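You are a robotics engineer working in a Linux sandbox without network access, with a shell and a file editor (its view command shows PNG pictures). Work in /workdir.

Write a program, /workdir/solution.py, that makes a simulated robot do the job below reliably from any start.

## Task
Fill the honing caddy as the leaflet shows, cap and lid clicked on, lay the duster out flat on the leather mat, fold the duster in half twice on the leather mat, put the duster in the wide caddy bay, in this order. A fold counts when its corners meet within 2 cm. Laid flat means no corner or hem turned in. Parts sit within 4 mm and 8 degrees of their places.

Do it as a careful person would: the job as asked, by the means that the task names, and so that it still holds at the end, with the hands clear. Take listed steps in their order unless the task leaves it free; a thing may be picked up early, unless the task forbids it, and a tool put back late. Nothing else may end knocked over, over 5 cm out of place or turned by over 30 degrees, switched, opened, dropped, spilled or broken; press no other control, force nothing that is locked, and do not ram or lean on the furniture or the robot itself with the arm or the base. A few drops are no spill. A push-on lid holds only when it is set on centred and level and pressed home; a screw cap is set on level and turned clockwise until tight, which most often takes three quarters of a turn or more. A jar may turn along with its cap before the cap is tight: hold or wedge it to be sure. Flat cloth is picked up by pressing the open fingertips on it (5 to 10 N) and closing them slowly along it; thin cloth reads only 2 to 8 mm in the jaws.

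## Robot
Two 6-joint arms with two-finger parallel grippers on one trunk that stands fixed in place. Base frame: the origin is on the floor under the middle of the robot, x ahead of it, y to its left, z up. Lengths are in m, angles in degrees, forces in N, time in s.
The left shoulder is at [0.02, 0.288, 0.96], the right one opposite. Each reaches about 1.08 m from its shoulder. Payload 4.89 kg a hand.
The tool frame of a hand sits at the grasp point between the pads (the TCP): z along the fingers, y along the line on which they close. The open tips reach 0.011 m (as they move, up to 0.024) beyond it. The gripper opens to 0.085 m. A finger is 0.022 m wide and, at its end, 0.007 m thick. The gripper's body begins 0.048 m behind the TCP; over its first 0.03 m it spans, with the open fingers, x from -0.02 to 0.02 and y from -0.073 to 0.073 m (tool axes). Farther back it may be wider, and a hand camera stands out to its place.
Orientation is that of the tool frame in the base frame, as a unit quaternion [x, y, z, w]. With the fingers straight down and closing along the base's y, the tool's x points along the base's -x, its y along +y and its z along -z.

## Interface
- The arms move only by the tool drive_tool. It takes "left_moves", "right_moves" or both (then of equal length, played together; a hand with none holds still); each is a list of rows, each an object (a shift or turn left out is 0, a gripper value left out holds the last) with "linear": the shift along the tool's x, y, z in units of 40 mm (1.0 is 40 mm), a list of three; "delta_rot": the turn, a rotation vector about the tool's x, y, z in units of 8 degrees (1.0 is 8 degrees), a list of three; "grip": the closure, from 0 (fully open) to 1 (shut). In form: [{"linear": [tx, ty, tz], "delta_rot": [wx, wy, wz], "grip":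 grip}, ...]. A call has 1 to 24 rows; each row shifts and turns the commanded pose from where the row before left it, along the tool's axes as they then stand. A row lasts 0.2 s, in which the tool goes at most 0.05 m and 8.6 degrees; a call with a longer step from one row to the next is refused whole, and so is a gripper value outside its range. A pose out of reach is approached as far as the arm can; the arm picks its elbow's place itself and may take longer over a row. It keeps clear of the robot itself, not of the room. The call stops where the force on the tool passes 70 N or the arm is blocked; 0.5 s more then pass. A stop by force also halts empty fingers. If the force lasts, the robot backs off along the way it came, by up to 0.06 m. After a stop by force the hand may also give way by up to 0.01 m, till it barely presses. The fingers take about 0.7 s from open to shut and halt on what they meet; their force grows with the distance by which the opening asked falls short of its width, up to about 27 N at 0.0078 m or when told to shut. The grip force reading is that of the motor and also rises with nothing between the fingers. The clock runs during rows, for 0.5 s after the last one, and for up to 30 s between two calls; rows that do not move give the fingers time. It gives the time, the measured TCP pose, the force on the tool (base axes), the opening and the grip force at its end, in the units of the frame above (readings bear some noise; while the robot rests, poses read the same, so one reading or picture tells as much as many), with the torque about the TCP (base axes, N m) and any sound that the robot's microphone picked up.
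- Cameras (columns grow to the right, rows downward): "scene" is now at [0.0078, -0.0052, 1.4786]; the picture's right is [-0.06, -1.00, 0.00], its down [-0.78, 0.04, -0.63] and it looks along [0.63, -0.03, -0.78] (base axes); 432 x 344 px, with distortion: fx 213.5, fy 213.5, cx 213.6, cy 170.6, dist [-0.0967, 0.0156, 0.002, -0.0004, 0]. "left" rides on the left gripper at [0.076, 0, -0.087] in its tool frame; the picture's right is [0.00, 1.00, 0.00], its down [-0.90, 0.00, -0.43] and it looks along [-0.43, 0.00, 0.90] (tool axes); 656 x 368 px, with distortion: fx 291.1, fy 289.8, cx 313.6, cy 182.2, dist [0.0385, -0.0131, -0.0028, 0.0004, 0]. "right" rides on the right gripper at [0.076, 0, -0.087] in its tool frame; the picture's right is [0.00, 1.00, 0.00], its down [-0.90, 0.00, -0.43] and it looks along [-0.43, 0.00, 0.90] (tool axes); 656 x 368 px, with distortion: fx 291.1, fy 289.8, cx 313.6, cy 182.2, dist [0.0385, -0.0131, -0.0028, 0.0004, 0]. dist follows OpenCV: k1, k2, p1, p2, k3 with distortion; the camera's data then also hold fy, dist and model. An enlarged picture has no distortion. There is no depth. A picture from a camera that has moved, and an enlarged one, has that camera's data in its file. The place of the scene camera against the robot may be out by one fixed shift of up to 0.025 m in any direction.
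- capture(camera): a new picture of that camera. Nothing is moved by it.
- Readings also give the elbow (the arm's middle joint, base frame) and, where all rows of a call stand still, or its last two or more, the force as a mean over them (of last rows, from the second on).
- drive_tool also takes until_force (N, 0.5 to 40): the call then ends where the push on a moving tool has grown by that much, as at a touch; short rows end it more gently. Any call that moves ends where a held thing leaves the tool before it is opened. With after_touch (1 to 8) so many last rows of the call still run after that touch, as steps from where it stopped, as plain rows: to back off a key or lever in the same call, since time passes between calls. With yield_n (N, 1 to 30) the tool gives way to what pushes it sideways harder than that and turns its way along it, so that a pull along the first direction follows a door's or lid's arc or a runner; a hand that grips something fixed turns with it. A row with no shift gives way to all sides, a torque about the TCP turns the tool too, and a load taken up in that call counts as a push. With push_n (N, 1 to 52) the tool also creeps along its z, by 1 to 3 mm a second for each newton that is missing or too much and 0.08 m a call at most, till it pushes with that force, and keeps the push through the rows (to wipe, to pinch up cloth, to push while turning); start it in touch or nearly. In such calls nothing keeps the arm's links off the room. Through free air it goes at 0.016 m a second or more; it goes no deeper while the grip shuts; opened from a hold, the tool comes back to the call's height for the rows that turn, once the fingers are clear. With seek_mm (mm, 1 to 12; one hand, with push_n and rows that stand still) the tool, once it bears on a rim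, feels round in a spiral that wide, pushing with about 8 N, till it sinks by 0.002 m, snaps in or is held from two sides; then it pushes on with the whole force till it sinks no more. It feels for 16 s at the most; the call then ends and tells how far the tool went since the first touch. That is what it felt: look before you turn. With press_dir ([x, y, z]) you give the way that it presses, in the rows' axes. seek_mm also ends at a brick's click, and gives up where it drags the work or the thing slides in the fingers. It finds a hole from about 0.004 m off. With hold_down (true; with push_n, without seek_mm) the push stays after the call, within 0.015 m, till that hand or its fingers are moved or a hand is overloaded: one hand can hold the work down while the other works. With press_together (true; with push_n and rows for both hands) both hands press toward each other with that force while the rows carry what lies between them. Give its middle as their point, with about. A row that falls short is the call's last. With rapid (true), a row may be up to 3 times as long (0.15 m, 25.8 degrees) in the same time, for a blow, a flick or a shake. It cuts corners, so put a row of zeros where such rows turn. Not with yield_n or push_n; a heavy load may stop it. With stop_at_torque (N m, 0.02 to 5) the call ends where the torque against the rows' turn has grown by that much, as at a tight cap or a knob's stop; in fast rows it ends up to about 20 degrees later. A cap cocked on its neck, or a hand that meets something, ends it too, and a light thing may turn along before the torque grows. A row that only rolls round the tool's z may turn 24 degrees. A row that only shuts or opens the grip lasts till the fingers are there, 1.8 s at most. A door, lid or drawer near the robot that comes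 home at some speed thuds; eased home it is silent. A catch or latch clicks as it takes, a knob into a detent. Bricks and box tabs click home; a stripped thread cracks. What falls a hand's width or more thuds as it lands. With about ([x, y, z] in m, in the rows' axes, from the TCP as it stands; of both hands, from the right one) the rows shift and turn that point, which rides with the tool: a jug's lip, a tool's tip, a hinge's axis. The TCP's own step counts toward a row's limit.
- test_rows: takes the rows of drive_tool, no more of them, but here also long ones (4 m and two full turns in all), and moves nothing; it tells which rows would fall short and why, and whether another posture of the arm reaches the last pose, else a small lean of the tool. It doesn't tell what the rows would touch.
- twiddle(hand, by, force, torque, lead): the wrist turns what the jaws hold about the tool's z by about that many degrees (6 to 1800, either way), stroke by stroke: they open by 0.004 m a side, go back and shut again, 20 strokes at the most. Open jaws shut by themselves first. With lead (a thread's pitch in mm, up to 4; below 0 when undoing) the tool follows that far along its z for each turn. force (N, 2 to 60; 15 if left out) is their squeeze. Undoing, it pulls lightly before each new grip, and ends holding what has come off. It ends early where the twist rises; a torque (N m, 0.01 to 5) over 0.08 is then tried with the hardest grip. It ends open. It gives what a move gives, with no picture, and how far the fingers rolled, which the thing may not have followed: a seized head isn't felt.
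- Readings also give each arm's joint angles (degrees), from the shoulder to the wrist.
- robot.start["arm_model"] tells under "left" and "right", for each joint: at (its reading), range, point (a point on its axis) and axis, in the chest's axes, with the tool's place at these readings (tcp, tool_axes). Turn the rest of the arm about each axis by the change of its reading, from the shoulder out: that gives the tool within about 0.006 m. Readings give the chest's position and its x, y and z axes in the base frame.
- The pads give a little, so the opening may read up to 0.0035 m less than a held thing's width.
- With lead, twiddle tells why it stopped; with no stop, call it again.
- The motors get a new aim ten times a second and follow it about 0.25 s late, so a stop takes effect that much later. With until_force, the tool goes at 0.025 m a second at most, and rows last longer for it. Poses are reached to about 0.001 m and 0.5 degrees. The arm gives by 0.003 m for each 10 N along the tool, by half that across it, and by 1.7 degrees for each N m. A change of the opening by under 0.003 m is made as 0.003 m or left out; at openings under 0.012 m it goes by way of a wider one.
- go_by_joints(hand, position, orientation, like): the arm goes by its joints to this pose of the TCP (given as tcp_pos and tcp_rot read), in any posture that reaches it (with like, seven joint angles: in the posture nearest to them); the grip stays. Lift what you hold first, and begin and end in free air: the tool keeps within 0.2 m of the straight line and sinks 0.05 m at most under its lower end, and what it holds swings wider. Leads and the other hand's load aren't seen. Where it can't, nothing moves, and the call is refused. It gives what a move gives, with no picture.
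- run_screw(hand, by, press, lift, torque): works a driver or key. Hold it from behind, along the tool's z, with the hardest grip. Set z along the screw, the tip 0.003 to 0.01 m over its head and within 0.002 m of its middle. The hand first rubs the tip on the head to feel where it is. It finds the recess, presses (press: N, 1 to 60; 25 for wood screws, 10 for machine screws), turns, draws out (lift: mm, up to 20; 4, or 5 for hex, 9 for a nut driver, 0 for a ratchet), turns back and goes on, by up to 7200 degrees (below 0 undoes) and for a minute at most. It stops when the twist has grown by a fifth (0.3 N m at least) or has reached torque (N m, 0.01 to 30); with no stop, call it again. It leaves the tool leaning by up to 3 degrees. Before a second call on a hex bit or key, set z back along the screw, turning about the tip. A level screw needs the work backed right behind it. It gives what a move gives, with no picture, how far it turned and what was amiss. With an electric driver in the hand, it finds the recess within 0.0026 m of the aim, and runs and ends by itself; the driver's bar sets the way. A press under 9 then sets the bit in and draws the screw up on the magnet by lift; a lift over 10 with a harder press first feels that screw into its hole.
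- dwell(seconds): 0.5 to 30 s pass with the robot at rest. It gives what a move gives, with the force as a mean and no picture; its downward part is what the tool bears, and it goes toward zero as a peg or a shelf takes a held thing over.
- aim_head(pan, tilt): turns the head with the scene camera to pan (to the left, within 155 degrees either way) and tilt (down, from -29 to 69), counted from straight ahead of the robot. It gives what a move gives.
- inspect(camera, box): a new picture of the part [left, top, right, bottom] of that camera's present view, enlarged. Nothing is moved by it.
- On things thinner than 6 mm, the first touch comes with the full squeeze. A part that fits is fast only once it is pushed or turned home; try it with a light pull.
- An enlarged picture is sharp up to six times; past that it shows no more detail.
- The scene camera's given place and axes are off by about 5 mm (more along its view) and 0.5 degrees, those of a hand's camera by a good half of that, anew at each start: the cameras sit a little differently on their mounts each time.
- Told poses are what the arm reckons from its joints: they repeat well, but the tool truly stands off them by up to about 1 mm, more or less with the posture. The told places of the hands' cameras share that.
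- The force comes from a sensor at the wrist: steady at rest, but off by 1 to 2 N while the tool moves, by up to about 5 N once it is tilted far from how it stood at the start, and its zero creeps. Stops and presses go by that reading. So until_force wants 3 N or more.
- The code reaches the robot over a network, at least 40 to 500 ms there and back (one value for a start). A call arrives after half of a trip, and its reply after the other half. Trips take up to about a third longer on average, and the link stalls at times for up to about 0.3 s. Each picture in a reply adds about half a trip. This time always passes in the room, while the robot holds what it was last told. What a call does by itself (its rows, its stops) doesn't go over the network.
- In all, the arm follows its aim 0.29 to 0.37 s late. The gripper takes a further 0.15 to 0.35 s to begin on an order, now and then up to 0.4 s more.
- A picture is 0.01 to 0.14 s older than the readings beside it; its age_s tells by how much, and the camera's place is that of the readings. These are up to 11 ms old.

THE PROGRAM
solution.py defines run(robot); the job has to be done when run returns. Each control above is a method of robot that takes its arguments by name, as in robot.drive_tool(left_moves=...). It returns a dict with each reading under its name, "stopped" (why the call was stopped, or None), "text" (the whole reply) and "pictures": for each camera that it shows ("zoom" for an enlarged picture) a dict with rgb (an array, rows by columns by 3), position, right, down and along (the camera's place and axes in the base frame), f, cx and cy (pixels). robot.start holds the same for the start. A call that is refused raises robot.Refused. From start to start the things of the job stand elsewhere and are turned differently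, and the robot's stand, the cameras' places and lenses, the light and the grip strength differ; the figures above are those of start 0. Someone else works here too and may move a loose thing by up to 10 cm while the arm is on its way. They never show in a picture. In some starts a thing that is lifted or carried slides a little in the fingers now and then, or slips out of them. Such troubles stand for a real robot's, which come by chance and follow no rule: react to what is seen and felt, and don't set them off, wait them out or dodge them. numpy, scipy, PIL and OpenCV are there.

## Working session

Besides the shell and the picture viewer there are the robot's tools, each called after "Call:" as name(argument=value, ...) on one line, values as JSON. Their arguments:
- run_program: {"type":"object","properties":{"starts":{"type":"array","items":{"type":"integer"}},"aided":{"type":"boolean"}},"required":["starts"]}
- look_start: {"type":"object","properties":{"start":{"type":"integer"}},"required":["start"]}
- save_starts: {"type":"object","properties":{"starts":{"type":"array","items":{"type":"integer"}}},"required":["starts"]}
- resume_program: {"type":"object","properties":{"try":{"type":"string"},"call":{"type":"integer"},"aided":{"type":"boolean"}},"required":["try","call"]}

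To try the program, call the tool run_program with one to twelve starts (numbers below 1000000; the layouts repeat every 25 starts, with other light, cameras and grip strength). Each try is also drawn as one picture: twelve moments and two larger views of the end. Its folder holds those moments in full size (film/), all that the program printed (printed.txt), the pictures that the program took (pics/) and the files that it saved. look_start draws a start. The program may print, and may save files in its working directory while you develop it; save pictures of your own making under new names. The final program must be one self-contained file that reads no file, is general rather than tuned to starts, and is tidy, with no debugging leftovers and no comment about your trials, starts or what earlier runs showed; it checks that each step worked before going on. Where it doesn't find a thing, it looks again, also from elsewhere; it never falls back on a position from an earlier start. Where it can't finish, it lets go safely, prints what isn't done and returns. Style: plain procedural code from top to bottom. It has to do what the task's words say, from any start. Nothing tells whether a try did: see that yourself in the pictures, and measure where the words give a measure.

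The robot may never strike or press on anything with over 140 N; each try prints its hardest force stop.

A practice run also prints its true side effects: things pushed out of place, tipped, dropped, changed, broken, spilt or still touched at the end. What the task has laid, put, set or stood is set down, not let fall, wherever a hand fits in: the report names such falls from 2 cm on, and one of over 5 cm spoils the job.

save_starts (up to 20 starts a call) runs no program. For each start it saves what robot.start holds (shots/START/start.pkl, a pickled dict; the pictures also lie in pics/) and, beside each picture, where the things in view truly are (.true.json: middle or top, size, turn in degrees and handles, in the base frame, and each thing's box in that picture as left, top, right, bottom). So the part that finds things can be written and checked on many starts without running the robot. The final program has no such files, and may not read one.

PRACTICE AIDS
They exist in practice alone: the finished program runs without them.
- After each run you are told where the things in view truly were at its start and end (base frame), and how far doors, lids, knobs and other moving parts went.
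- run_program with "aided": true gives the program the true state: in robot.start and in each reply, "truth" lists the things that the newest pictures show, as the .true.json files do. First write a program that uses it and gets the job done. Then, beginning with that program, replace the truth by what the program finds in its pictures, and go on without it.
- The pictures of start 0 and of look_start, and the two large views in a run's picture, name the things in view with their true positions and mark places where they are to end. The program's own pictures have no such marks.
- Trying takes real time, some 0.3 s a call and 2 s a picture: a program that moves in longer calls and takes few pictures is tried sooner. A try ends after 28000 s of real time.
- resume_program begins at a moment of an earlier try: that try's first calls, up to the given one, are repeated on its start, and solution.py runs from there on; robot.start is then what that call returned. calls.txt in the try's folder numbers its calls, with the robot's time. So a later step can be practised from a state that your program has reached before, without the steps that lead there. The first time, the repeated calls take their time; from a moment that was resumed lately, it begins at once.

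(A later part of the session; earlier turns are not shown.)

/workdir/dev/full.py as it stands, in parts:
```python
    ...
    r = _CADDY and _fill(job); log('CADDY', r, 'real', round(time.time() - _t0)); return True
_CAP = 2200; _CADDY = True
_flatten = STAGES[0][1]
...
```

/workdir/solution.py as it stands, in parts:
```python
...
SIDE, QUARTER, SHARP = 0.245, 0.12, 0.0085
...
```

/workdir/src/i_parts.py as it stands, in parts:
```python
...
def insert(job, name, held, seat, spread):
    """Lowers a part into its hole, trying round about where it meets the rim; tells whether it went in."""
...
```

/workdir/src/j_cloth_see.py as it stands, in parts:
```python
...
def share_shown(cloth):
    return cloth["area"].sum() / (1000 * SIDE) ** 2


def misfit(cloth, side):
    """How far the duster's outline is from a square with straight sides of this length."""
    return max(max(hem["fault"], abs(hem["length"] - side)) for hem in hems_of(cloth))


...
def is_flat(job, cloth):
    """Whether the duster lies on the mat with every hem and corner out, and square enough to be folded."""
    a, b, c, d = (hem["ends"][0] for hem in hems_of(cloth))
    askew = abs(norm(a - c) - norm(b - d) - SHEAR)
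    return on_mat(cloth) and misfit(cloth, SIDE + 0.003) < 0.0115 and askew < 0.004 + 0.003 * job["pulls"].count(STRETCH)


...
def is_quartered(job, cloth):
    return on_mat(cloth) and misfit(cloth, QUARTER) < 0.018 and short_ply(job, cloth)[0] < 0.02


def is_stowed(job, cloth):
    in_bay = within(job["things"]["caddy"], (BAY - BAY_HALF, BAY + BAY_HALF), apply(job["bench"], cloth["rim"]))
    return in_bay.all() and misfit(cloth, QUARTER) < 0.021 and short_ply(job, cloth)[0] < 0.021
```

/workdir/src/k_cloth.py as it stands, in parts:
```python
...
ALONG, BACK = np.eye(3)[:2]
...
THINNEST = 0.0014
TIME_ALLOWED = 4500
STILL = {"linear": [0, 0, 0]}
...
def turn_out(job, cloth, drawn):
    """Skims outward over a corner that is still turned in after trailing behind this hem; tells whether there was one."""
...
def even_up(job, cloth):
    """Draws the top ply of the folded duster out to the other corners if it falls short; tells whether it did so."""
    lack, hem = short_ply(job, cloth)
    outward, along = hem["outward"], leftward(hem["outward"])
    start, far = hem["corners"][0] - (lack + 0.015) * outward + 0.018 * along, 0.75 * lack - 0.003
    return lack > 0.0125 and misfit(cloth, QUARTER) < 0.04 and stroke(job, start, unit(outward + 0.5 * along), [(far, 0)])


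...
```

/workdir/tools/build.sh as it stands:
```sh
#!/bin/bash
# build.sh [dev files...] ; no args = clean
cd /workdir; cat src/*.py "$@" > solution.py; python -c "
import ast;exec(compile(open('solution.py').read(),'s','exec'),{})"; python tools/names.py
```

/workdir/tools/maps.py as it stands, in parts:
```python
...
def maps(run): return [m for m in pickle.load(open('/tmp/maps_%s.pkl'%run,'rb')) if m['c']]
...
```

```bash
cd /workdir && cat src/j_cloth_see.py && cat dev/t_pair3.py && cat dev/t_first.py
```

```text
# ---------------------------------------------------------------- seeing the duster (places count from the mat's middle)

SIDE, QUARTER = 0.245, 0.12
# The inner plies of the second fold come out long; a duster with one diagonal longer by this much makes up for that.
SHEAR = 0.006
MAT_HALF, MAT_THICK = 0.153, 0.003
MAT_CORNERS = box_corners(0, (0.14, 0.14, 0))
BAY, BAY_HALF = np.array([-0.074, 0, 0.008]), np.array([0.092, 0.095, 0])
STRETCH, STROKE, SHAKEN = -1, "stroke", "shaken"


def flat(points, height=0.0):
    points = np.asarray(points, float)[..., :2]
    return np.concatenate([points, np.full_like(points[..., :1], height)], -1)


def leftward(way):
    return np.cross(UP, flat(way))


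def cloth_map(job, views, middle, level):
    """The duster as seen from straight above, a pixel to the millimetre, or None."""
    origin = flat(middle, level) - [0.28, 0.28, 0]
    grid = apply(job["bench"], origin + flat(np.dstack(np.meshgrid(*[np.arange(560) / 1000] * 2))))
    pixels = [project(view, grid) for view in views]
    clear = np.array([sample(clear_area(view), at) > 0.99 for view, at in zip(views, pixels)])
    yellow = np.array([sample(cloth_patch(view).astype(np.float32), at) > 0.5 for view, at in zip(views, pixels)])
    area = np.all(yellow | ~clear, axis=0) & np.any(yellow & clear, axis=0)
    if area.sum() < 4000:
        return None
    rim = max(cv2.findContours(area.astype(np.uint8), cv2.RETR_EXTERNAL, cv2.CHAIN_APPROX_NONE)[0], key=len)[:, 0]
    whole = ndimage.binary_erosion(clear.any(0), iterations=3)[rim[:, 1], rim[:, 0]].all()
    rim = ndimage.gaussian_filter1d(rim.astype(float), 1.2, axis=0, mode="wrap")
    marks = np.concatenate([[0], np.cumsum(norm(np.diff(rim, axis=0)))])
    rim = np.column_stack([np.interp(np.arange(marks[-1]), marks, column) for column in rim.T])
    shade = np.array([np.log(sample(view["rgb"], at).mean(2) + 4) for view, at in zip(views, pixels)])
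    return {"origin": origin, "area": area, "raised": np.any(yellow & clear, axis=0) & ~area, "shade": shade,
            "rim": origin + flat(rim) / 1000, "whole": whole}


def rest_hands(job, hands):
    for hand in hands:
        if norm(tcp(job, hand)[:3, 3] - REST[hand][:3, 3]) > 0.02:
            travel(job, hand, REST[hand], 0.03, ignore=["duster"])


def get_to(job, goals, opening):
    """Takes free hands to their goals, if need be in the other order and by way of their resting places."""
    for order in ([*goals], [*goals][::-1], [*goals]):
        if all(travel(job, hand, goals[hand], opening, ignore=["duster"]) for hand in order):
            return True
        rest_hands(job, 2 * order)
    return False


def see_cloth(job, level):
    """Looks at the duster from two sides, first where it should lie and then all round; None if it isn't found."""
    bench, around = job["bench"], job["cloth near"]
    rest_hands(job, ["left"])
    for middle, half in (((around.min(0) + around.max(0)) / 2, np.ptp(around, axis=0) / 2 + 0.03),
                         ((0, -0.15, 0), (0.3, 0.26, 0)), ((0.1, -0.05, 0), (0.35, 0.3, 0))):
        points = apply(bench, box_corners(flat(middle, 0.01), flat(half, 0.01)))
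        views = [go_and_look(job, "right", points, 0.27 + half[1], bench[:3, :3] @ (slant, 0.15, -1)) for slant in (-0.2, 0.2)]
        cloth = cloth_map(job, [view for view in views if view], middle, level) if any(views) else None
        if cloth and cloth["whole"]:
            note_heap(job, next(filter(None, views)))
            return cloth
    return None


def near(cloth, point, reach):
    rows, columns = np.ogrid[:560, :560]
    x, y = 1000 * (point - cloth["origin"])[:2]
    return np.hypot(columns - x, rows - y) < 1000 * reach


def creases(cloth):
    """How sharply the brightness changes at each place inside the duster."""
    slopes = [ndimage.gaussian_gradient_magnitude(shade, 1.3) for shade in cloth["shade"]]
    return np.mean(slopes, axis=0) * ndimage.binary_erosion(cloth["area"], iterations=5)


def straight_run(side):
    """How far a stretch of the outline keeps straight, and its way."""
    length = 25
    while length + 5 < len(side) and np.ptp(side[3:length + 5] @ leftward(unit(side[length + 5] - side[3]))) < 0.003 + length / 30000:
        length += 5
    return length / 1000, unit(side[min(length, 90)] - side[4])


def cloth_corners(cloth):
    """The points of the outline that may be true corners, in their order round it, each with its two hems."""
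    rim, found, lines = cloth["rim"], [], creases(cloth)

    def angles(reach):
        before, after = unit(np.roll(rim, reach, 0) - rim), unit(np.roll(rim, -reach, 0) - rim)
        return np.degrees(np.arctan2(np.cross(before, after)[:, 2], (before * after).sum(1))) % 360

    close, wide = angles(6), angles(24)
    blunt = 0.4 * close + 0.6 * wide
    for k in np.flatnonzero((blunt == ndimage.minimum_filter1d(blunt, 51, mode="wrap")) & (blunt < 140)):
        runs, hems = zip(*[straight_run(rim[(k + way * np.arange(245)) % len(rim)]) for way in (-1, 1)])
        inward = unit(rim[k - 24] + rim[(k + 24) % len(rim)] - 2 * rim[k])
        tip = rim[k] - 0.002 * inward
        odds = (lines[near(cloth, tip, 0.04)].sum() / 20 + 1.35 * np.log(10 + cloth["raised"][near(cloth, tip, 0.025)].sum())
                + max(0, wide[k] - 90) / 20 - 12 * norm(tip - rim.mean(0)) - 6)
        found.append({"tip": tip, "inward": inward, "hems": hems, "runs": runs, "angle": wide[k], "at": k, "doubt": np.logaddexp(0, odds)})
    return found


def hems_of(cloth):
    """The four sides of a duster that lies more or less foursquare, anticlockwise from the one at the bench's front."""
    rim = cloth["rim"]
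    angle = wrap(cv2.minAreaRect((1000 * rim[:, :2]).astype(np.float32))[2], 90)
    marks = [np.argmax(rim @ heading(angle + diagonal)) for diagonal in (-135, -45, 45, 135, -135)]
    sides = [rim[first - np.arange((first - last) % len(rim) + 1)] for first, last in zip(marks, marks[1:])]
    trunks = [side[len(side) // 7:len(side) - len(side) // 7] for side in sides]
    skews = [np.clip(wrap(bearing(np.linspace(-1, 1, len(trunk)) @ trunk) - angle - 90 * k), -30, 30) for k, trunk in enumerate(trunks)]
    outwards = np.array([heading(angle + skew + 90 * k - 90) for k, skew in enumerate(skews)])
    fars = np.array([trunk.mean(0) @ way for trunk, way in zip(trunks, outwards)])
    corners = flat([np.linalg.solve(outwards[[k - 1, k], :2], fars[[k - 1, k]]) for k in (0, 1, 2, 3, 0)], rim[0, 2])
    blunt = norm(corners - rim.mean(0)) - norm(rim[marks] - rim.mean(0))
    return [{"ends": side[[0, -1]], "corners": corners[k:k + 2], "outward": outwards[k], "length": norm(corners[k + 1] - corners[k]),
             "skew": abs(skews[k] - np.median(skews)), "fault": max(np.ptp(side @ outwards[k]), *blunt[k:k + 2])} for k, side in enumerate(sides)]


def on_edge(cloth, place, inward):
    """The point of the outline that lies in line with this place, and near it."""
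    rim = cloth["rim"] - place
    return place + np.mean(rim[np.argsort(np.abs(rim @ leftward(inward)) + norm(rim))[:16]] @ inward) * inward


def share_shown(cloth):
    return cloth["area"].sum() / (1000 * SIDE) ** 2


def misfit(cloth, side):
    """How far the duster's outline is from a square with straight sides of this length."""
    return max(max(hem["fault"], abs(hem["length"] - side)) for hem in hems_of(cloth))


def short_ply(job, cloth):
    """How far the folded duster's top ply falls short of the other corners, and the side at whose start these lie.

    Such a ply leaves a notch in the outline, and its edge shows as a step in brightness."""
    hem = max(hems_of(cloth), key=lambda hem: hem["outward"] @ job["open side"])
    tip, outward, along = hem["corners"][0], hem["outward"], leftward(hem["outward"])
    rim = cloth["rim"][np.argsort(norm(cloth["rim"] - tip))[:85]]
    notch = norm(rim[np.argmax(rim @ (outward - 0.4 * along))] - rim[np.argmax(rim @ (0.3 * outward - along))])
    slopes = [np.dstack(np.gradient(ndimage.gaussian_filter(cloth["shade"].mean(0), blur))[::-1]) @ outward[:2] for blur in (3, 0.6)]
    steps = ((slopes[0] - slopes[1]) * ndimage.binary_erosion(cloth["area"], iterations=5)).astype(np.float32)
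    depths, slants = np.reshape(np.meshgrid(np.arange(42) / 1000, np.linspace(-0.1, 0.35, 10)), (2, -1, 1, 1))
    lines = on_edge(cloth, tip + 0.018 * along, outward) - depths * outward + (along + slants * outward) * np.arange(-6, 27)[:, None] / 1000
    scores = sample(steps, 1000 * (lines - cloth["origin"])[..., :2]).mean(1)
    return max(0.8 * notch - 0.002, (scores.max() > 0.012) * (depths + 0.018 * slants).flat[scores.argmax()]), hem


def on_mat(cloth):
    return np.abs(cloth["rim"][:, :2]).max() < MAT_HALF


def is_flat(job, cloth):
    """Whether the duster lies on the mat with every hem and corner out, and square enough to be folded."""
    a, b, c, d = (hem["ends"][0] for hem in hems_of(cloth))
    askew = abs(norm(a - c) - norm(b - d) - SHEAR)
    return on_mat(cloth) and misfit(cloth, SIDE + 0.003) < 0.0115 and askew < 0.004 + 0.003 * job["pulls"].count(STRETCH)


def is_halved(job, cloth):
    """Whether it lies on the mat in half; a ply that stood out would make it longer or wider than that."""
    near_end, hems, _, _ = hems_of(cloth)
    width, length = (np.ptp(cloth["rim"] @ way) for way in (hems["outward"], leftward(hems["outward"])))
    return (on_mat(cloth) and hems["fault"] < 0.01 and hems["length"] > 0.236 and length < 0.256 and width < 0.132
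            and near_end["length"] > 0.106 and share_shown(cloth) > 0.45)


def is_quartered(job, cloth):
    return on_mat(cloth) and misfit(cloth, QUARTER) < 0.018 and short_ply(job, cloth)[0] < 0.02


def is_stowed(job, cloth):
    in_bay = within(job["things"]["caddy"], (BAY - BAY_HALF, BAY + BAY_HALF), apply(job["bench"], cloth["rim"]))
    return in_bay.all() and misfit(cloth, QUARTER) < 0.021 and short_ply(job, cloth)[0] < 0.021
import sys; sys.path.insert(0,'/workdir/dev')
from t_first import *
import multiprocessing as mp,time
S=[(m,(ms[n+1] if n+1<len(ms) else None)) for ms,ok in seqs(['057','058','059','063']) for n,m in enumerate(ms) if m['plan'] and (n==0 or share_shown(m['c'])<.5)]
def one(i):
    m,nx=S[i]; job=m['job']; job['heap']=job.get('heap',[]); t=time.time(); p=plan_lay(job,m['c'],lambda tip:0)
    def nm(P):
        t=''
        for h in ('left','right'):
            d=norm((m['own']-P[h])[:,:2]); t+='rbgk'[d.argmin()] if d.min()<.075 else '?'
        return t
    old={h:np.array(x)/1000 for h,x in m['plan'][2].items()}; new=p and {h:fingertips(job,x[0]) for h,x in p['paths'].items()}
    same=new and max(norm(old[h]-new[h]) for h in old)<.03
    return None if same else '%s %d #%d %.2f %s%s->%s  now %s (%.0fs)'%(m['run'],m['start'],m['n'],share_shown(m['c']),nm(old),m['plan'][0],nx and '%.2f'%share_shown(nx['c']),p and nm(new)+'%+d'%p['toward'],time.time()-t),new
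with mp.Pool(2) as P: R=P.map(one,range(len(S)))
ims=[]
for (m,nx),(r,new) in zip(S,R):
    if r:
        print(r); im=tile(m,.72,hems=False)
        for h,x in m['plan'][2].items(): cv2.circle(im,m['P'](np.array(x)/1000),5,(0,0,255),1)
        for h,x in (new or {}).items(): cv2.circle(im,m['P'](x),8,(0,255,255) if h=='left' else (255,255,0),2)
        ims.append(im)
sheet(ims,7); print(len(S))
import sys; sys.path.insert(0,'/workdir/tools')
from maps import *
def seqs(runs):
  for run in runs:
    M=maps(run)
    for s in sorted({m['start'] for m in M}):
        ms=[m for m in M if m['start']==s]; L=open('/workdir/runs/%s_start%d/log.txt'%(run,s)).read().split('\n')
        k=next((i for i,m in enumerate(ms) if m['ok']),None)
        ms=ms[:None if k is None else k+1]
        for m in ms:
            m['run']=run; m['plan']=next((eval(l.split('PLAN ')[1]) for l in L if l.startswith('#%d '%m['n']) and 'PLAN (' in l),None)
        yield ms,k is not None
if __name__=='__main__':
  for ms,ok in seqs(sys.argv[1:]):
    out=[]
    for a,b in zip(ms,ms[1:]):
        t=b['act']
        if a['plan']:
            t='L'
            for h in ('left','right'):
                d=norm((a['own']-np.array(a['plan'][2][h])/1000)[:,:2]); t+='rbgk'[d.argmin()] if d.min()<.075 else '?'
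        out.append('%s:%d'%(t if t[0]=='L' else t[:3].replace('D',''),100*share_shown(b['c'])))
    print(ms[0]['run'],ms[0]['start'],'%d'%(100*share_shown(ms[0]['c'])),*out,'OK' if ok else '...')
```

```bash
cd /workdir && cat dev/hook.py dev/clothlib.py && ls && ls -d runs/063* 2>/dev/null | head -20; cat src/d_colour.py
```

```text
# ---- development hooks
import pickle, time, sys, traceback
np.set_printoptions(suppress=True, precision=1, linewidth=200)
_t0 = time.time(); _depth = [0]; _R = []
def log(*a):
    with open('log.txt', 'a') as f: print('#%d' % (_R[0].n if _R else 0), ' ' * _depth[0] + ' '.join(str(x) for x in a), file=f)
def mm(v): return (np.array(v) * 1000).round(1)
class Spy:
    def __init__(self, robot):
        self.r = robot; self.start = robot.start; self.Refused = robot.Refused; self.truth = {}; self.n = 0; self.see(robot.start); _R[:] = [self]
        if len(self.start.get('pictures') or {}) < 3:
            self.start = dict(robot.dwell(seconds=0.5)); self.start['pictures'] = {c: robot.capture(camera=c)['pictures'][c] for c in ('scene', 'left', 'right')}
    def see(self, reply):
        for t in reply.get('truth') or []: self.truth[t['name']] = t
    def __getattr__(self, name):
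        def call(**k):
            self.n += 1
            r = getattr(self.r, name)(**k); self.see(r)
            extra = [l for l in r['text'].split('\n') if l and not l.startswith(('time', 'left_', 'right_', 'chest', 'head', 'left joints', 'right joints', 'taken')) and 'times; it has' not in l]
            extra = ' | '.join(extra).replace("the force on the tool changed by as much as was asked; the commanded pose now lies on the row's line, as far along as the tool got", 'touch').replace('; the commanded pose is now the measured one', '')[:250]
            if name != 'inspect':
                hs = [h for h in ('left', 'right') if h + '_moves' in k]
                log('.', r.get('time'), {a: b for a, b in k.items() if 'moves' not in a and b}, *['%s%d %s F%s g%.1f/%.1f' % (h[0], len(k[h + '_moves']), mm(r[h + '_tcp_pos']), np.array(r[h + '_contact_force']), 1000 * r[h + '_finger_gap'], r[h + '_grasp_force']) for h in hs], ('!! ' + extra) if extra else '')
            return r
        return call
_look = look
def look(job, camera, points=None, margin=1.1):
    v = _look(job, camera, points, margin)
    r = job['robot']; v['n'] = r.n
    with open('views.pkl', 'ab') as f:
        pickle.dump(dict({k: x for k, x in v.items() if k in ('camera', 'f', 'centre', 'told', 'pose', 'hands', 'n', 'paint')}, truth=dict(r.truth), by=[sys._getframe(k).f_code.co_name for k in (1, 2)],
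                         job={k: (dict(x) if isinstance(x, dict) else x) for k, x in job.items() if k not in ('robot', 'now', 'heard')}, now={k: x for k, x in job['now'].items() if k not in ('pictures', 'truth', 'arm_model')}), f)
    return v
def traced(name, show=None):
    if name not in globals(): return
    f = globals()[name]
    def g(*a, **k):
        if show is None: log('>', name, *[x for x in a if isinstance(x, str)])
        _depth[0] += 1; t = time.process_time()
        try: r = f(*a, **k)
        finally: _depth[0] -= 1
        try: log('<', name, show(r, *a, **k) if show else (r if isinstance(r, (bool, np.bool_, str, type(None))) else 'ok'), '(%.0fs cpu)' % (time.process_time() - t) if time.process_time() - t > 2 else '')
        except Exception as e: log('< show failed', name, repr(e))
        return r
    globals()[name] = g
def _tl(T): j = solve_arm('right', T, 0); return '%d/b%d/r%d' % (np.degrees(np.arccos(-T[2, 2].clip(-1, 1))) + .5, j[2], j[5])
def _d(A, B): return '%s %s' % (mm(B[:3, 3] - A[:3, 3]), A[:3, :3] @ turn_between(A, B))
for _n in ('seat_part', 'take', 'insert', 'press_on', 'set_down', 'swing_caddy', 'fetch_early', 'survey', 'find_bench', 'get_to_know', 'find_caddy', 'put_aside', 'check_seat', 'check_caddy', 'lay_out', 'fold', 'stow', 'spread'): traced(_n)
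traced('plan_step', lambda r, *a: r[0] and '%s cost %.1f %s -> %s' % (r[1], r[0]['cost'], _tl(r[0]['from'] @ r[0]['grasp']), _tl(r[0]['to'] @ r[0]['grasp'])))
_NAMES = {'brush': 'brass wire brush', 'bottle': 'honing oil bottle', 'pot': 'polishing paste pot', 'cap': 'nozzle cap', 'lid': 'paste pot lid', 'caddy': 'honing caddy', 'mat': 'leather mat'}
def _off(job, name, T):
    t = job['robot'].truth.get(_NAMES.get(name, name))
    return 'TRUE off %s tilt %s' % (mm(t['centre'] - apply(T, SHAPES[name]['middle'])), t['tilt']) if t else ''
traced('held_as_seen', lambda r, job, view, name, held: _d(held, r) + _off(job, name, tcp(job, 'right') @ held))
_has = held_as_seen
def held_as_seen(job, view, name, held):
    with open('held.pkl', 'ab') as f: pickle.dump((view['n'], name, held), f)
    return _has(job, view, name, held)
traced('caddy_by_dots', lambda r, job, view, c, *a: '%d dots %s' % (r[1], _d(c @ pose(DOTS.mean(0)), r[0] @ pose(DOTS.mean(0)))))
traced('calibrate', lambda r, *a: '%s z %.1f' % (_d(np.eye(4), r[0]), r[1][2, 3] * 1000))
traced('find_parts', lambda r, job, *a: 'missing %s' % [n for n in SEATS if n not in job['things']])
_fit = fit
def fit(job, views, name, T, *a, **k):
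    r = _fit(job, views, name, T, *a, **k); by = sys._getframe(1).f_code.co_name
    if by not in ('search', 'find_parts'): log('fit', by, name, _d(T, r[0]), 'match %.2f seen %.2f' % r[1:])
    return r
_travel = travel
def travel(*a, **k):
    r = _travel(*a, **k)
    if not r: log('!! travel failed', a[1], mm(a[2][:3, 3]))
    return r
_run = run
def run(robot):
    robot = Spy(robot)
    try: (globals().get('experiment') or _run)(robot)
    except Exception: print(traceback.format_exc()[-700:]); log(traceback.format_exc())
    print('calls', robot.n, 'real', round(time.time() - _t0), 'cpu', round(time.process_time()))

U, V = np.eye(3)[:2]
def own(job): return apply(inverse(job['bench']), job['robot'].truth['duster']['own_corners'])
def state(job, tag=''):
    if 'duster' not in job['robot'].truth: return log('CLOTH', tag)
    d = job['robot'].truth['duster']; c = own(job)
    log('CLOTH', tag, str(mm(c).round().astype(int).tolist()).replace(' ', ''), 'sides', mm(norm(c - np.roll(c, -1, 0))).round().astype(int), d['lies_open'], 'top', mm(d['top_z'] - .743), 'real', round(time.time() - _t0))
def jaws(job, hand): return look(job, hand, apply(tcp(job, hand), box_corners((0, 0, .03), (.02, .09, .05))))
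def resumed(robot):
    job = new_job(robot); job.update(pickle.loads(SNAP)); return job
def after(name, then):
    f = globals()[name]
    def g(*a, **k):
        r = f(*a, **k); then(r, *a); return r
    globals()[name] = g
def before(name, first):
    f = globals()[name]
    def g(*a, **k):
        first(*a); return f(*a, **k)
    globals()[name] = g
def pairs(job):
    if 'duster' not in job['robot'].truth: return ''
    c = own(job); return 'XY %s 3D %d' % (mm([norm((c[a] - c[b])[:2]) for a, b in ((0, 1), (1, 2), (2, 3), (3, 0), (0, 2), (1, 3))]).round().astype(int), 1000 * spatial.distance.pdist(c).max())
after('see_cloth', lambda r, job, *a: (state(job, 'seen'), log('SEEN', 'area %.2f %s' % (share_shown(r), ' '.join('%d/%d' % (1000 * h['length'], 1000 * h['fault']) for h in hems_of(r))) if r else 'NOT SEEN', pairs(job))))
after('has_cloth', lambda r, job, poses, *a: log('PINCH', 'ok' if r else 0.0, *['%s%.1f/%.0fN' % (h[0], 1000 * gap(job, h), job['now'][h + '_grasp_force']) for h in poses]))
after('plan_lay', lambda r, job, *a: log('PLAN', r and ('%+d' % r['toward'], r['drop'], {h: mm(fingertips(job, p[0])).round().tolist() for h, p in r['paths'].items()})))
after('plan_pull', lambda r, job, *a: log('DRAW', r and ('-v', '+u', '+v', '-u', 'S%d:' % (1000 * norm(r[1]['left'][0][:3, 3] - r[1]['right'][0][:3, 3])))[r[0]] + '%d' % (1000 * norm(r[1]['left'][0][:3, 3] - r[1]['left'][-1][:3, 3]))))
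before('unpinch', lambda job, *a: (jaws(job, 'right'), state(job, 'down')))
for _n in ('lay', 'fold_once', 'fold_again', 'shake_out', 'roll_up'): traced(_n)
def _chk(name, f): return lambda job, cloth: f(job, cloth) and not log('STAGE', name)
STAGES[:] = [(n, globals()[m.__name__], _chk(n, c), h) for n, m, c, h in STAGES]
dev
pics
runs
shots
solution.py
src
start0
tools
runs/063_start172
runs/063_start173
runs/063_start175
runs/063_start177
runs/063_start178
runs/063_start179
runs/063_start180
runs/063_start181
runs/063_start182
runs/063_start184
runs/063_start185
runs/063_start187


# ---------------------------------------------------------------- colours

# Ranges of hue, depth of colour and brightness, all counted from the bench's own paint.
COLOURS = {
    "grey": (33, 100, 0.07, 0.27, -2.0, 0.25),
    "white": (-5, 52, 0.07, 0.27, -0.15, 2.0),
    "orange": (-44, -22, 0.53, 1.2, -1.1, 1.0),
    "red": (-14, 15, 0.65, 3.0, -2.0, 1.0),
    "blue": (98, 140, 0.28, 2.0, -1.5, 0.6),
    "green": (-178, -135, 0.18, 1.0, -2.0, 0.2),
    "paste": (-142, -100, 0.22, 1.0, -2.0, 0.5),
    "label": (-142, -70, 0.09, 0.35, -1.5, 1.0),
    "steel": (-12, 110, 0.065, 0.3, -2.0, 2.0),
    "yellow": (-88, -52, 0.42, 3.0, -0.9, 1.2),
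    "ochre": (-88, -61, 0.42, 3.0, -3.0, -0.9),
    "wood": (-56, -31, 0.25, 1.0, -3.0, 1.0),
    "leather": (-31, -5, 0.24, 0.7, -1.6, 0.0),
}
GLARE = (25, 0.15, 1.0)
PALETTE = np.array([(0, 0, 0), (0.43, -0.19, -0.6), (0.345, -0.335, 0)])


def tints(rgb):
    levels = np.log(cv2.GaussianBlur(rgb.astype(np.float32), (0, 0), 1.0) + 4)
    return np.dstack([levels[..., 0] - levels[..., 1], levels[..., 2] - levels[..., 1], levels.mean(2)])


def bench_paint(rgb):
    """The tint of the green bench top in a picture that also shows the mat and the caddy."""
    tint = tints(rgb).reshape(-1, 3)
    low, cell = np.array([-0.5, -0.9, 2.4]), np.array([0.015, 0.015, 0.1])
    counts = np.histogramdd((tint - low) / cell, [np.arange(size) - 0.5 for size in (90, 80, 36)])[0]
    counts = np.log(ndimage.gaussian_filter(counts, 1.0) + 0.1)
    paints = np.mgrid[-0.35:0.15:0.01, -0.35:0.15:0.01, 3.6:5.3:0.1].reshape(3, -1).T
    merit = sum(ndimage.map_coordinates(counts, ((paints + offset - low) / cell).T, order=1) for offset in PALETTE)
    paint = paints[np.argmax(merit)]
    for _ in range(3):
        paint = np.median(tint[np.all(np.abs(tint - paint) < (0.04, 0.04, 0.5), axis=1)], axis=0)
    return paint


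def mask(view, colour):
    """1 where the picture has this colour, or one of these colours, and 0 elsewhere."""
    if "hues" not in view:
        tint = tints(view["rgb"]) - view["paint"].astype(np.float32)
        view["hues"] = np.dstack([np.degrees(np.arctan2(tint[..., 1], tint[..., 0])),
                                  np.hypot(tint[..., 0], tint[..., 1]), tint[..., 2]])
        view["hues"][view["rgb"].min(2) > 225] = GLARE
    if colour not in view:
        ranges = [np.array(COLOURS[name], float) for name in colour.split()]
        view[colour] = np.any([cv2.inRange(view["hues"], r[::2].copy(), r[1::2].copy()) for r in ranges], axis=0).astype(np.float32)
    return view[colour]


def sample(image, pixels):
    flat = np.asarray(pixels, np.float32).reshape(-1, np.shape(pixels)[-2], 2)
    values = [cv2.remap(image, flat[k:k + 30000], None, cv2.INTER_LINEAR) for k in range(0, len(flat), 30000)]
    return np.concatenate(values).reshape(np.shape(pixels)[:-1] + image.shape[2:])
```

```bash
cd /workdir && OMP_NUM_THREADS=1 timeout 500 python dev/t_first.py 056 057 058 059 063 | awk '{print $2%25, $0}' | sort -n
```

```text
0 057 125 37 Lkb:56 Lgk:87 -u:100 OK
0 058 125 37 Lkb:50 Lgk:86 -v:98 +v:101 S2:101 OK
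0 063 175 37 Lkr:74 Lgk:94 -u:101 -u:101 +u:102 S2:99 -v:101 +v:102 OK
1 057 126 36 Lkb:44 Lgk:74 -v:83 Lbr:86 -v:96 Lgk:98 -u:100 +u:103 S2:101 OK
1 059 151 43 L?g:74 +u:91 +v:98 -u:100 OK
2 057 127 30 Lgr:37 Lgr:61 Lgk:76 +v:96 +u:98 -v:100 -v:100 +u:100 Lrk:88 +u:98 -u:101 -v:101 -u:99 +u:101 -u:100 -v:100 Lbg:78 -u:97 -v:98 Lrb:78 -u:97 +v:99 +u:102 -v:103 -v:102 +u:102 OK
2 058 102 30 Lgr:40 Lkb:45 Lgk:73 -u:82 +u:99 ...
2 059 152 30 Lgr:39 Lkb:41 Lgb:29 L?b:45 Lkr:62 ...
2 063 177 30 Lgr:33 Lkb:36 Lgb:27 sha:25 sha:22 sha:32 Lgr:24 ...
3 057 128 37 Lkb:47 Lgk:91 -u:95 +u:101 OK
3 058 128 37 Lkb:51 Lgk:80 -u:98 -v:99 +u:101 +v:102 OK
3 063 178 37 Lkb:51 Lgk:89 -u:96 +u:101 -u:101 -u:101 -v:101 +v:102 OK
4 057 129 35 Lkr:68 Lbr:79 +u:91 +v:94 +v:99 -v:99 +u:99 -u:101 OK
4 058 129 35 Lkr:76 Lbr:89 +u:98 Lgk:91 -u:100 +u:101 OK
4 063 179 35 Lkr:65 Lgb:75 +u:92 +u:95 Lkr:95 -u:101 OK
5 057 130 32 Lkg:73 +u:91 +v:97 -u:100 Lrb:97 -v:101 +v:103 OK
5 058 130 32 Lk?:51 Lrb:69 Lkr:69 Lkr:96 -u:99 +u:96 +v:96 -u:100 +u:101 OK
5 063 180 32 Lk?:66 Lrb:93 -u:100 OK
6 057 131 42 Lkg:68 Lkr:78 -v:90 -u:97 +v:94 +v:95 Lkr:89 -u:99 +u:102 OK
6 063 181 43 Lkr:64 Lgk:83 -u:99 +u:100 OK
7 057 132 38 Lkg:77 +u:92 +v:97 S2:83 Lrb:89 +v:98 -v:100 +u:99 +v:99 -v:99 +v:101 -v:100 +u:100 -u:101 Lk?:95 +u:100 S2:100 S2:100 OK
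7 063 182 38 Lkb:49 Lgk:87 -u:98 -u:98 +u:99 -v:100 +v:102 OK
8 057 133 41 Lkr:48 Lbr:66 Lgk:86 -u:100 +u:102 OK
8 058 133 41 Lkr:72 Lbr:92 +u:100 +u:99 +u:100 Lgk:81 -u:100 +u:102 OK
9 058 134 39 Lkr:80 -u:98 +u:102 OK
9 063 184 39 Lkr:76 Lgb:90 +u:101 OK
10 056 110 44 Lkr:54 Lkb:66 Lkb:79 -u:96 +u:100 +v:99 S2:97 +v:97 -v:100 +u:100 S2:99 S2:100 OK
10 058 135 43 Lkr:61 Lgb:69 Lkb:83 Lbr:71 +u:88 +v:92 ...
10 063 185 43 Lkr:57 Lgb:59 Lkr:73 Lgb:72 Lk?:88 +v:96 -u:100 S3:100 OK
11 056 111 40 Lkg:71 +u:93 +v:99 -v:101 -u:101 OK
11 058 136 40 Lkg:89 +u:100 OK
12 056 112 33 Lkr:16 Lgb:18 Lrb:40 Lgk:42 Lrb:21 Lrk:15 Lrk:21 Lrg:22 Lkk:22 Lgg:27 ...
12 058 137 33 Lkr:68 Lgb:60 Lkb:93 -u:101 +v:102 OK
12 063 187 32 Lkr:66 Lgb:89 +u:99 +u:99 -u:99 +u:97 -u:101 S3:102 OK
13 056 113 34 Lgr:30 Lkg:21 Lkg:38 Lrk:51 Lgk:51 Lgk:29 Lbk:34 Lgr:61 Lgk:66 Lbk:54 ...
13 059 163 34 Lgr:27 sha:34 Lgb:50 Lgb:48 Lkb:53 ...
14 056 114 31 Lkr:64 Lgk:82 -u:100 +u:102 OK
14 059 164 31 Lkr:53 Lgb:59 Lkb:72 Lgb:93 +u:100 -u:100 OK
15 056 115 44 Lkr:37 Lkr:25 Lkg:43 Lkr:39 Lkb:35 Lgr:22 Lgr:26 Lrb:23 Lbg:36 Lgk:29 Lrb:27 ...
15 059 165 44 Lkr:63 Lgb:79 Lbr:79 Lbg:69 Lrb:57 ...
16 056 116 37 Lkr:68 Lgb:40 Lgk:26 Lrg:34 Lbk:22 Lbg:28 Lrg:23 Lbg:30 Lrk:80 +v:87 -u:94 +u:101 OK
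16 059 166 37 Lkr:69 Lgb:87 Lgb:90 +u:101 +v:101 -u:101 OK
17 056 117 43 Lkg:75 +v:83 +v:85 +v:85 L?g:90 +u:102 -u:102 OK
17 059 167 43 Lkg:83 +v:93 +u:100 S3:101 OK
18 056 118 36 Lkb:35 Lbk:56 Lgk:32 Lgk:48 Lrg:47 Lkg:20 Lkb:55 Lkb:39 Lgb:27 Lkr:16 Lbg:16 Lbr:16 Lbg:16 Lbr:16 Lbr:16 Lbr:16 Lbg:16 ...
18 059 168 36 Lkb:49 Lgk:77 -u:98 +u:99 -u:100 OK
19 056 119 44 Lkr:67 Lgb:83 +u:101 +v:101 OK
19 059 169 44 Lkr:67 Lgb:84 +u:101 -u:102 OK
20 056 120 40 Lkg:88 +u:102 OK
20 059 170 40 Lkg:79 +u:100 -u:100 OK
21 056 121 35 Lgr:39 Lgb:65 Lrb:26 Lbg:25 Lkg:28 Lkb:29 Lkg:32 Lkb:24 Lrg:14 Lrb:21 Lrr:24 ...
21 059 171 35 Lgr:35 Lgb:64 Lb?:82 +u:100 +v:101 -u:102 +v:99 -u:98 +u:99 -u:99 +u:101 -v:100 ...
22 057 122 39 Lkg:68 Lrb:86 -u:100 +u:103 OK
22 058 122 39 Lkg:77 +u:86 +u:89 Lrb:88 -u:100 +u:102 +v:102 -v:102 OK
22 063 172 39 Lkg:71 +u:82 +u:84 +u:87 Lrb:86 -u:100 +u:103 OK
23 057 123 33 Lkg:51 Lgb:65 Lkb:98 -u:100 OK
23 058 123 33 Lkg:64 Lrb:68 Lkg:78 +v:83 +u:97 S2:100 S2:96 -u:101 ...
23 063 173 34 Lkg:54 Lrb:87 +v:100 +v:100 -u:101 -v:102 +v:100 -v:101 -v:102 +v:101 +u:102 -v:102 Lkg:91 ...
24 059 174 36 Lkg:68 Lrb:81 -u:100 +u:102 +v:102 S2:102 OK
```

```bash
cd /workdir && sed -i 's/^TIME_ALLOWED = 4500/TIME_ALLOWED = 2200/' src/k_cloth.py && sed -i 's/_CAP = 2200/_CAP = 2500/' dev/full.py && tools/build.sh && tools/build.sh dev/hook.py dev/clothlib.py dev/full.py && cat > dev/t_smoke.py <<'E'
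import sys; sys.path.insert(0,'/workdir/tools')
from maps import *
import maps as MM
M=maps('063')
calls=[]
G=even_up.__globals__
G['touch_down']=lambda job,poses,o: calls.append(poses) or {'x':1}
G['drive']=lambda *a,**k: None
G['rise']=lambda *a,**k: None
for m in M:
    job=m['job']; job.setdefault('open side',BACK); job.setdefault('pulls',[]); job.setdefault('heap',[])
    s=share_shown(m['c'])
    if s<.29 and misfit(m['c'],QUARTER)<.04: print(m['start'],m['n'],'even',even_up(job,m['c']),is_quartered(job,m['c']),is_stowed(job,m['c']))
    if s>.97:
        r=[turn_out(job,m['c'],k) for k in range(4)]
        if any(r): print(m['start'],m['n'],'turn',r,is_flat(job,m['c']))
E
OMP_NUM_THREADS=1 timeout 400 python dev/t_smoke.py 2>&1 | tail -50
```

```text
undefined [] unused ['run']
undefined ['SNAP'] unused ['U', 'V', '__getattr__', '__init__', 'resumed', 'see']
172 381 even False True False
172 406 even False False True
Traceback (most recent call last):
  File "/workdir/dev/t_smoke.py", line 15, in <module>
    r=[turn_out(job,m['c'],k) for k in range(4)]
       ~~~~~~~~^^^^^^^^^^^^^^
  File "/workdir/src/k_cloth.py", line 304, in turn_out
    return share_shown(cloth) > 0.97 and 0.0115 < lack < 0.03 and stroke(job, tip - far * outward, outward, stops)
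                                                                  ~~~~~~^^^^^^^^^^^^^^^^^^^^^^^^^^^^^^^^^^^^^^^^^^
  File "/workdir/src/k_cloth.py", line 291, in stroke
    drive(job, {hand: [shifted(tcp(job, hand), shift) for shift in shifts]}, step=0.005, rest=1)
                               ~~~^^^^^^^^^^^
  File "/workdir/src/b_move.py", line 12, in tcp
    now = job["now"]
          ~~~^^^^^^^
KeyError: 'now'
```

```bash
cd /workdir && sed -i "s/^G\['rise'\]/G['tcp']=lambda job,h: np.eye(4)\nG['rise']/" dev/t_smoke.py && OMP_NUM_THREADS=1 timeout 400 python dev/t_smoke.py 2>&1 | tail -50
```

```text
172 381 even False True False
172 406 even False False True
173 352 turn [np.False_, np.False_, True, True] False
173 376 turn [np.False_, np.False_, True, True] False
173 400 turn [np.False_, np.False_, True, True] False
173 409 turn [np.False_, np.False_, True, True] False
173 445 turn [np.False_, np.False_, True, True] False
175 297 turn [True, True, np.False_, np.False_] False
175 306 turn [True, True, np.False_, np.False_] False
175 330 turn [True, True, np.False_, np.False_] False
175 399 even False True False
175 424 even False False True
178 319 turn [True, True, np.False_, np.False_] False
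178 329 turn [True, True, np.False_, np.False_] False
178 397 even False True False
178 422 even False False True
179 387 even True True False
179 412 even False False True
180 351 even False True False
180 376 even False False True
181 384 even True True False
181 409 even False False True
182 335 turn [True, True, np.False_, np.False_] False
182 344 turn [True, True, np.False_, np.False_] False
182 356 turn [True, True, np.False_, np.False_] False
182 428 even False True False
182 453 even False False True
184 359 even True True False
184 384 even False False True
185 467 even True False False
187 302 turn [np.False_, True, True, np.False_] False
187 382 even False True False
187 407 even False False True
```

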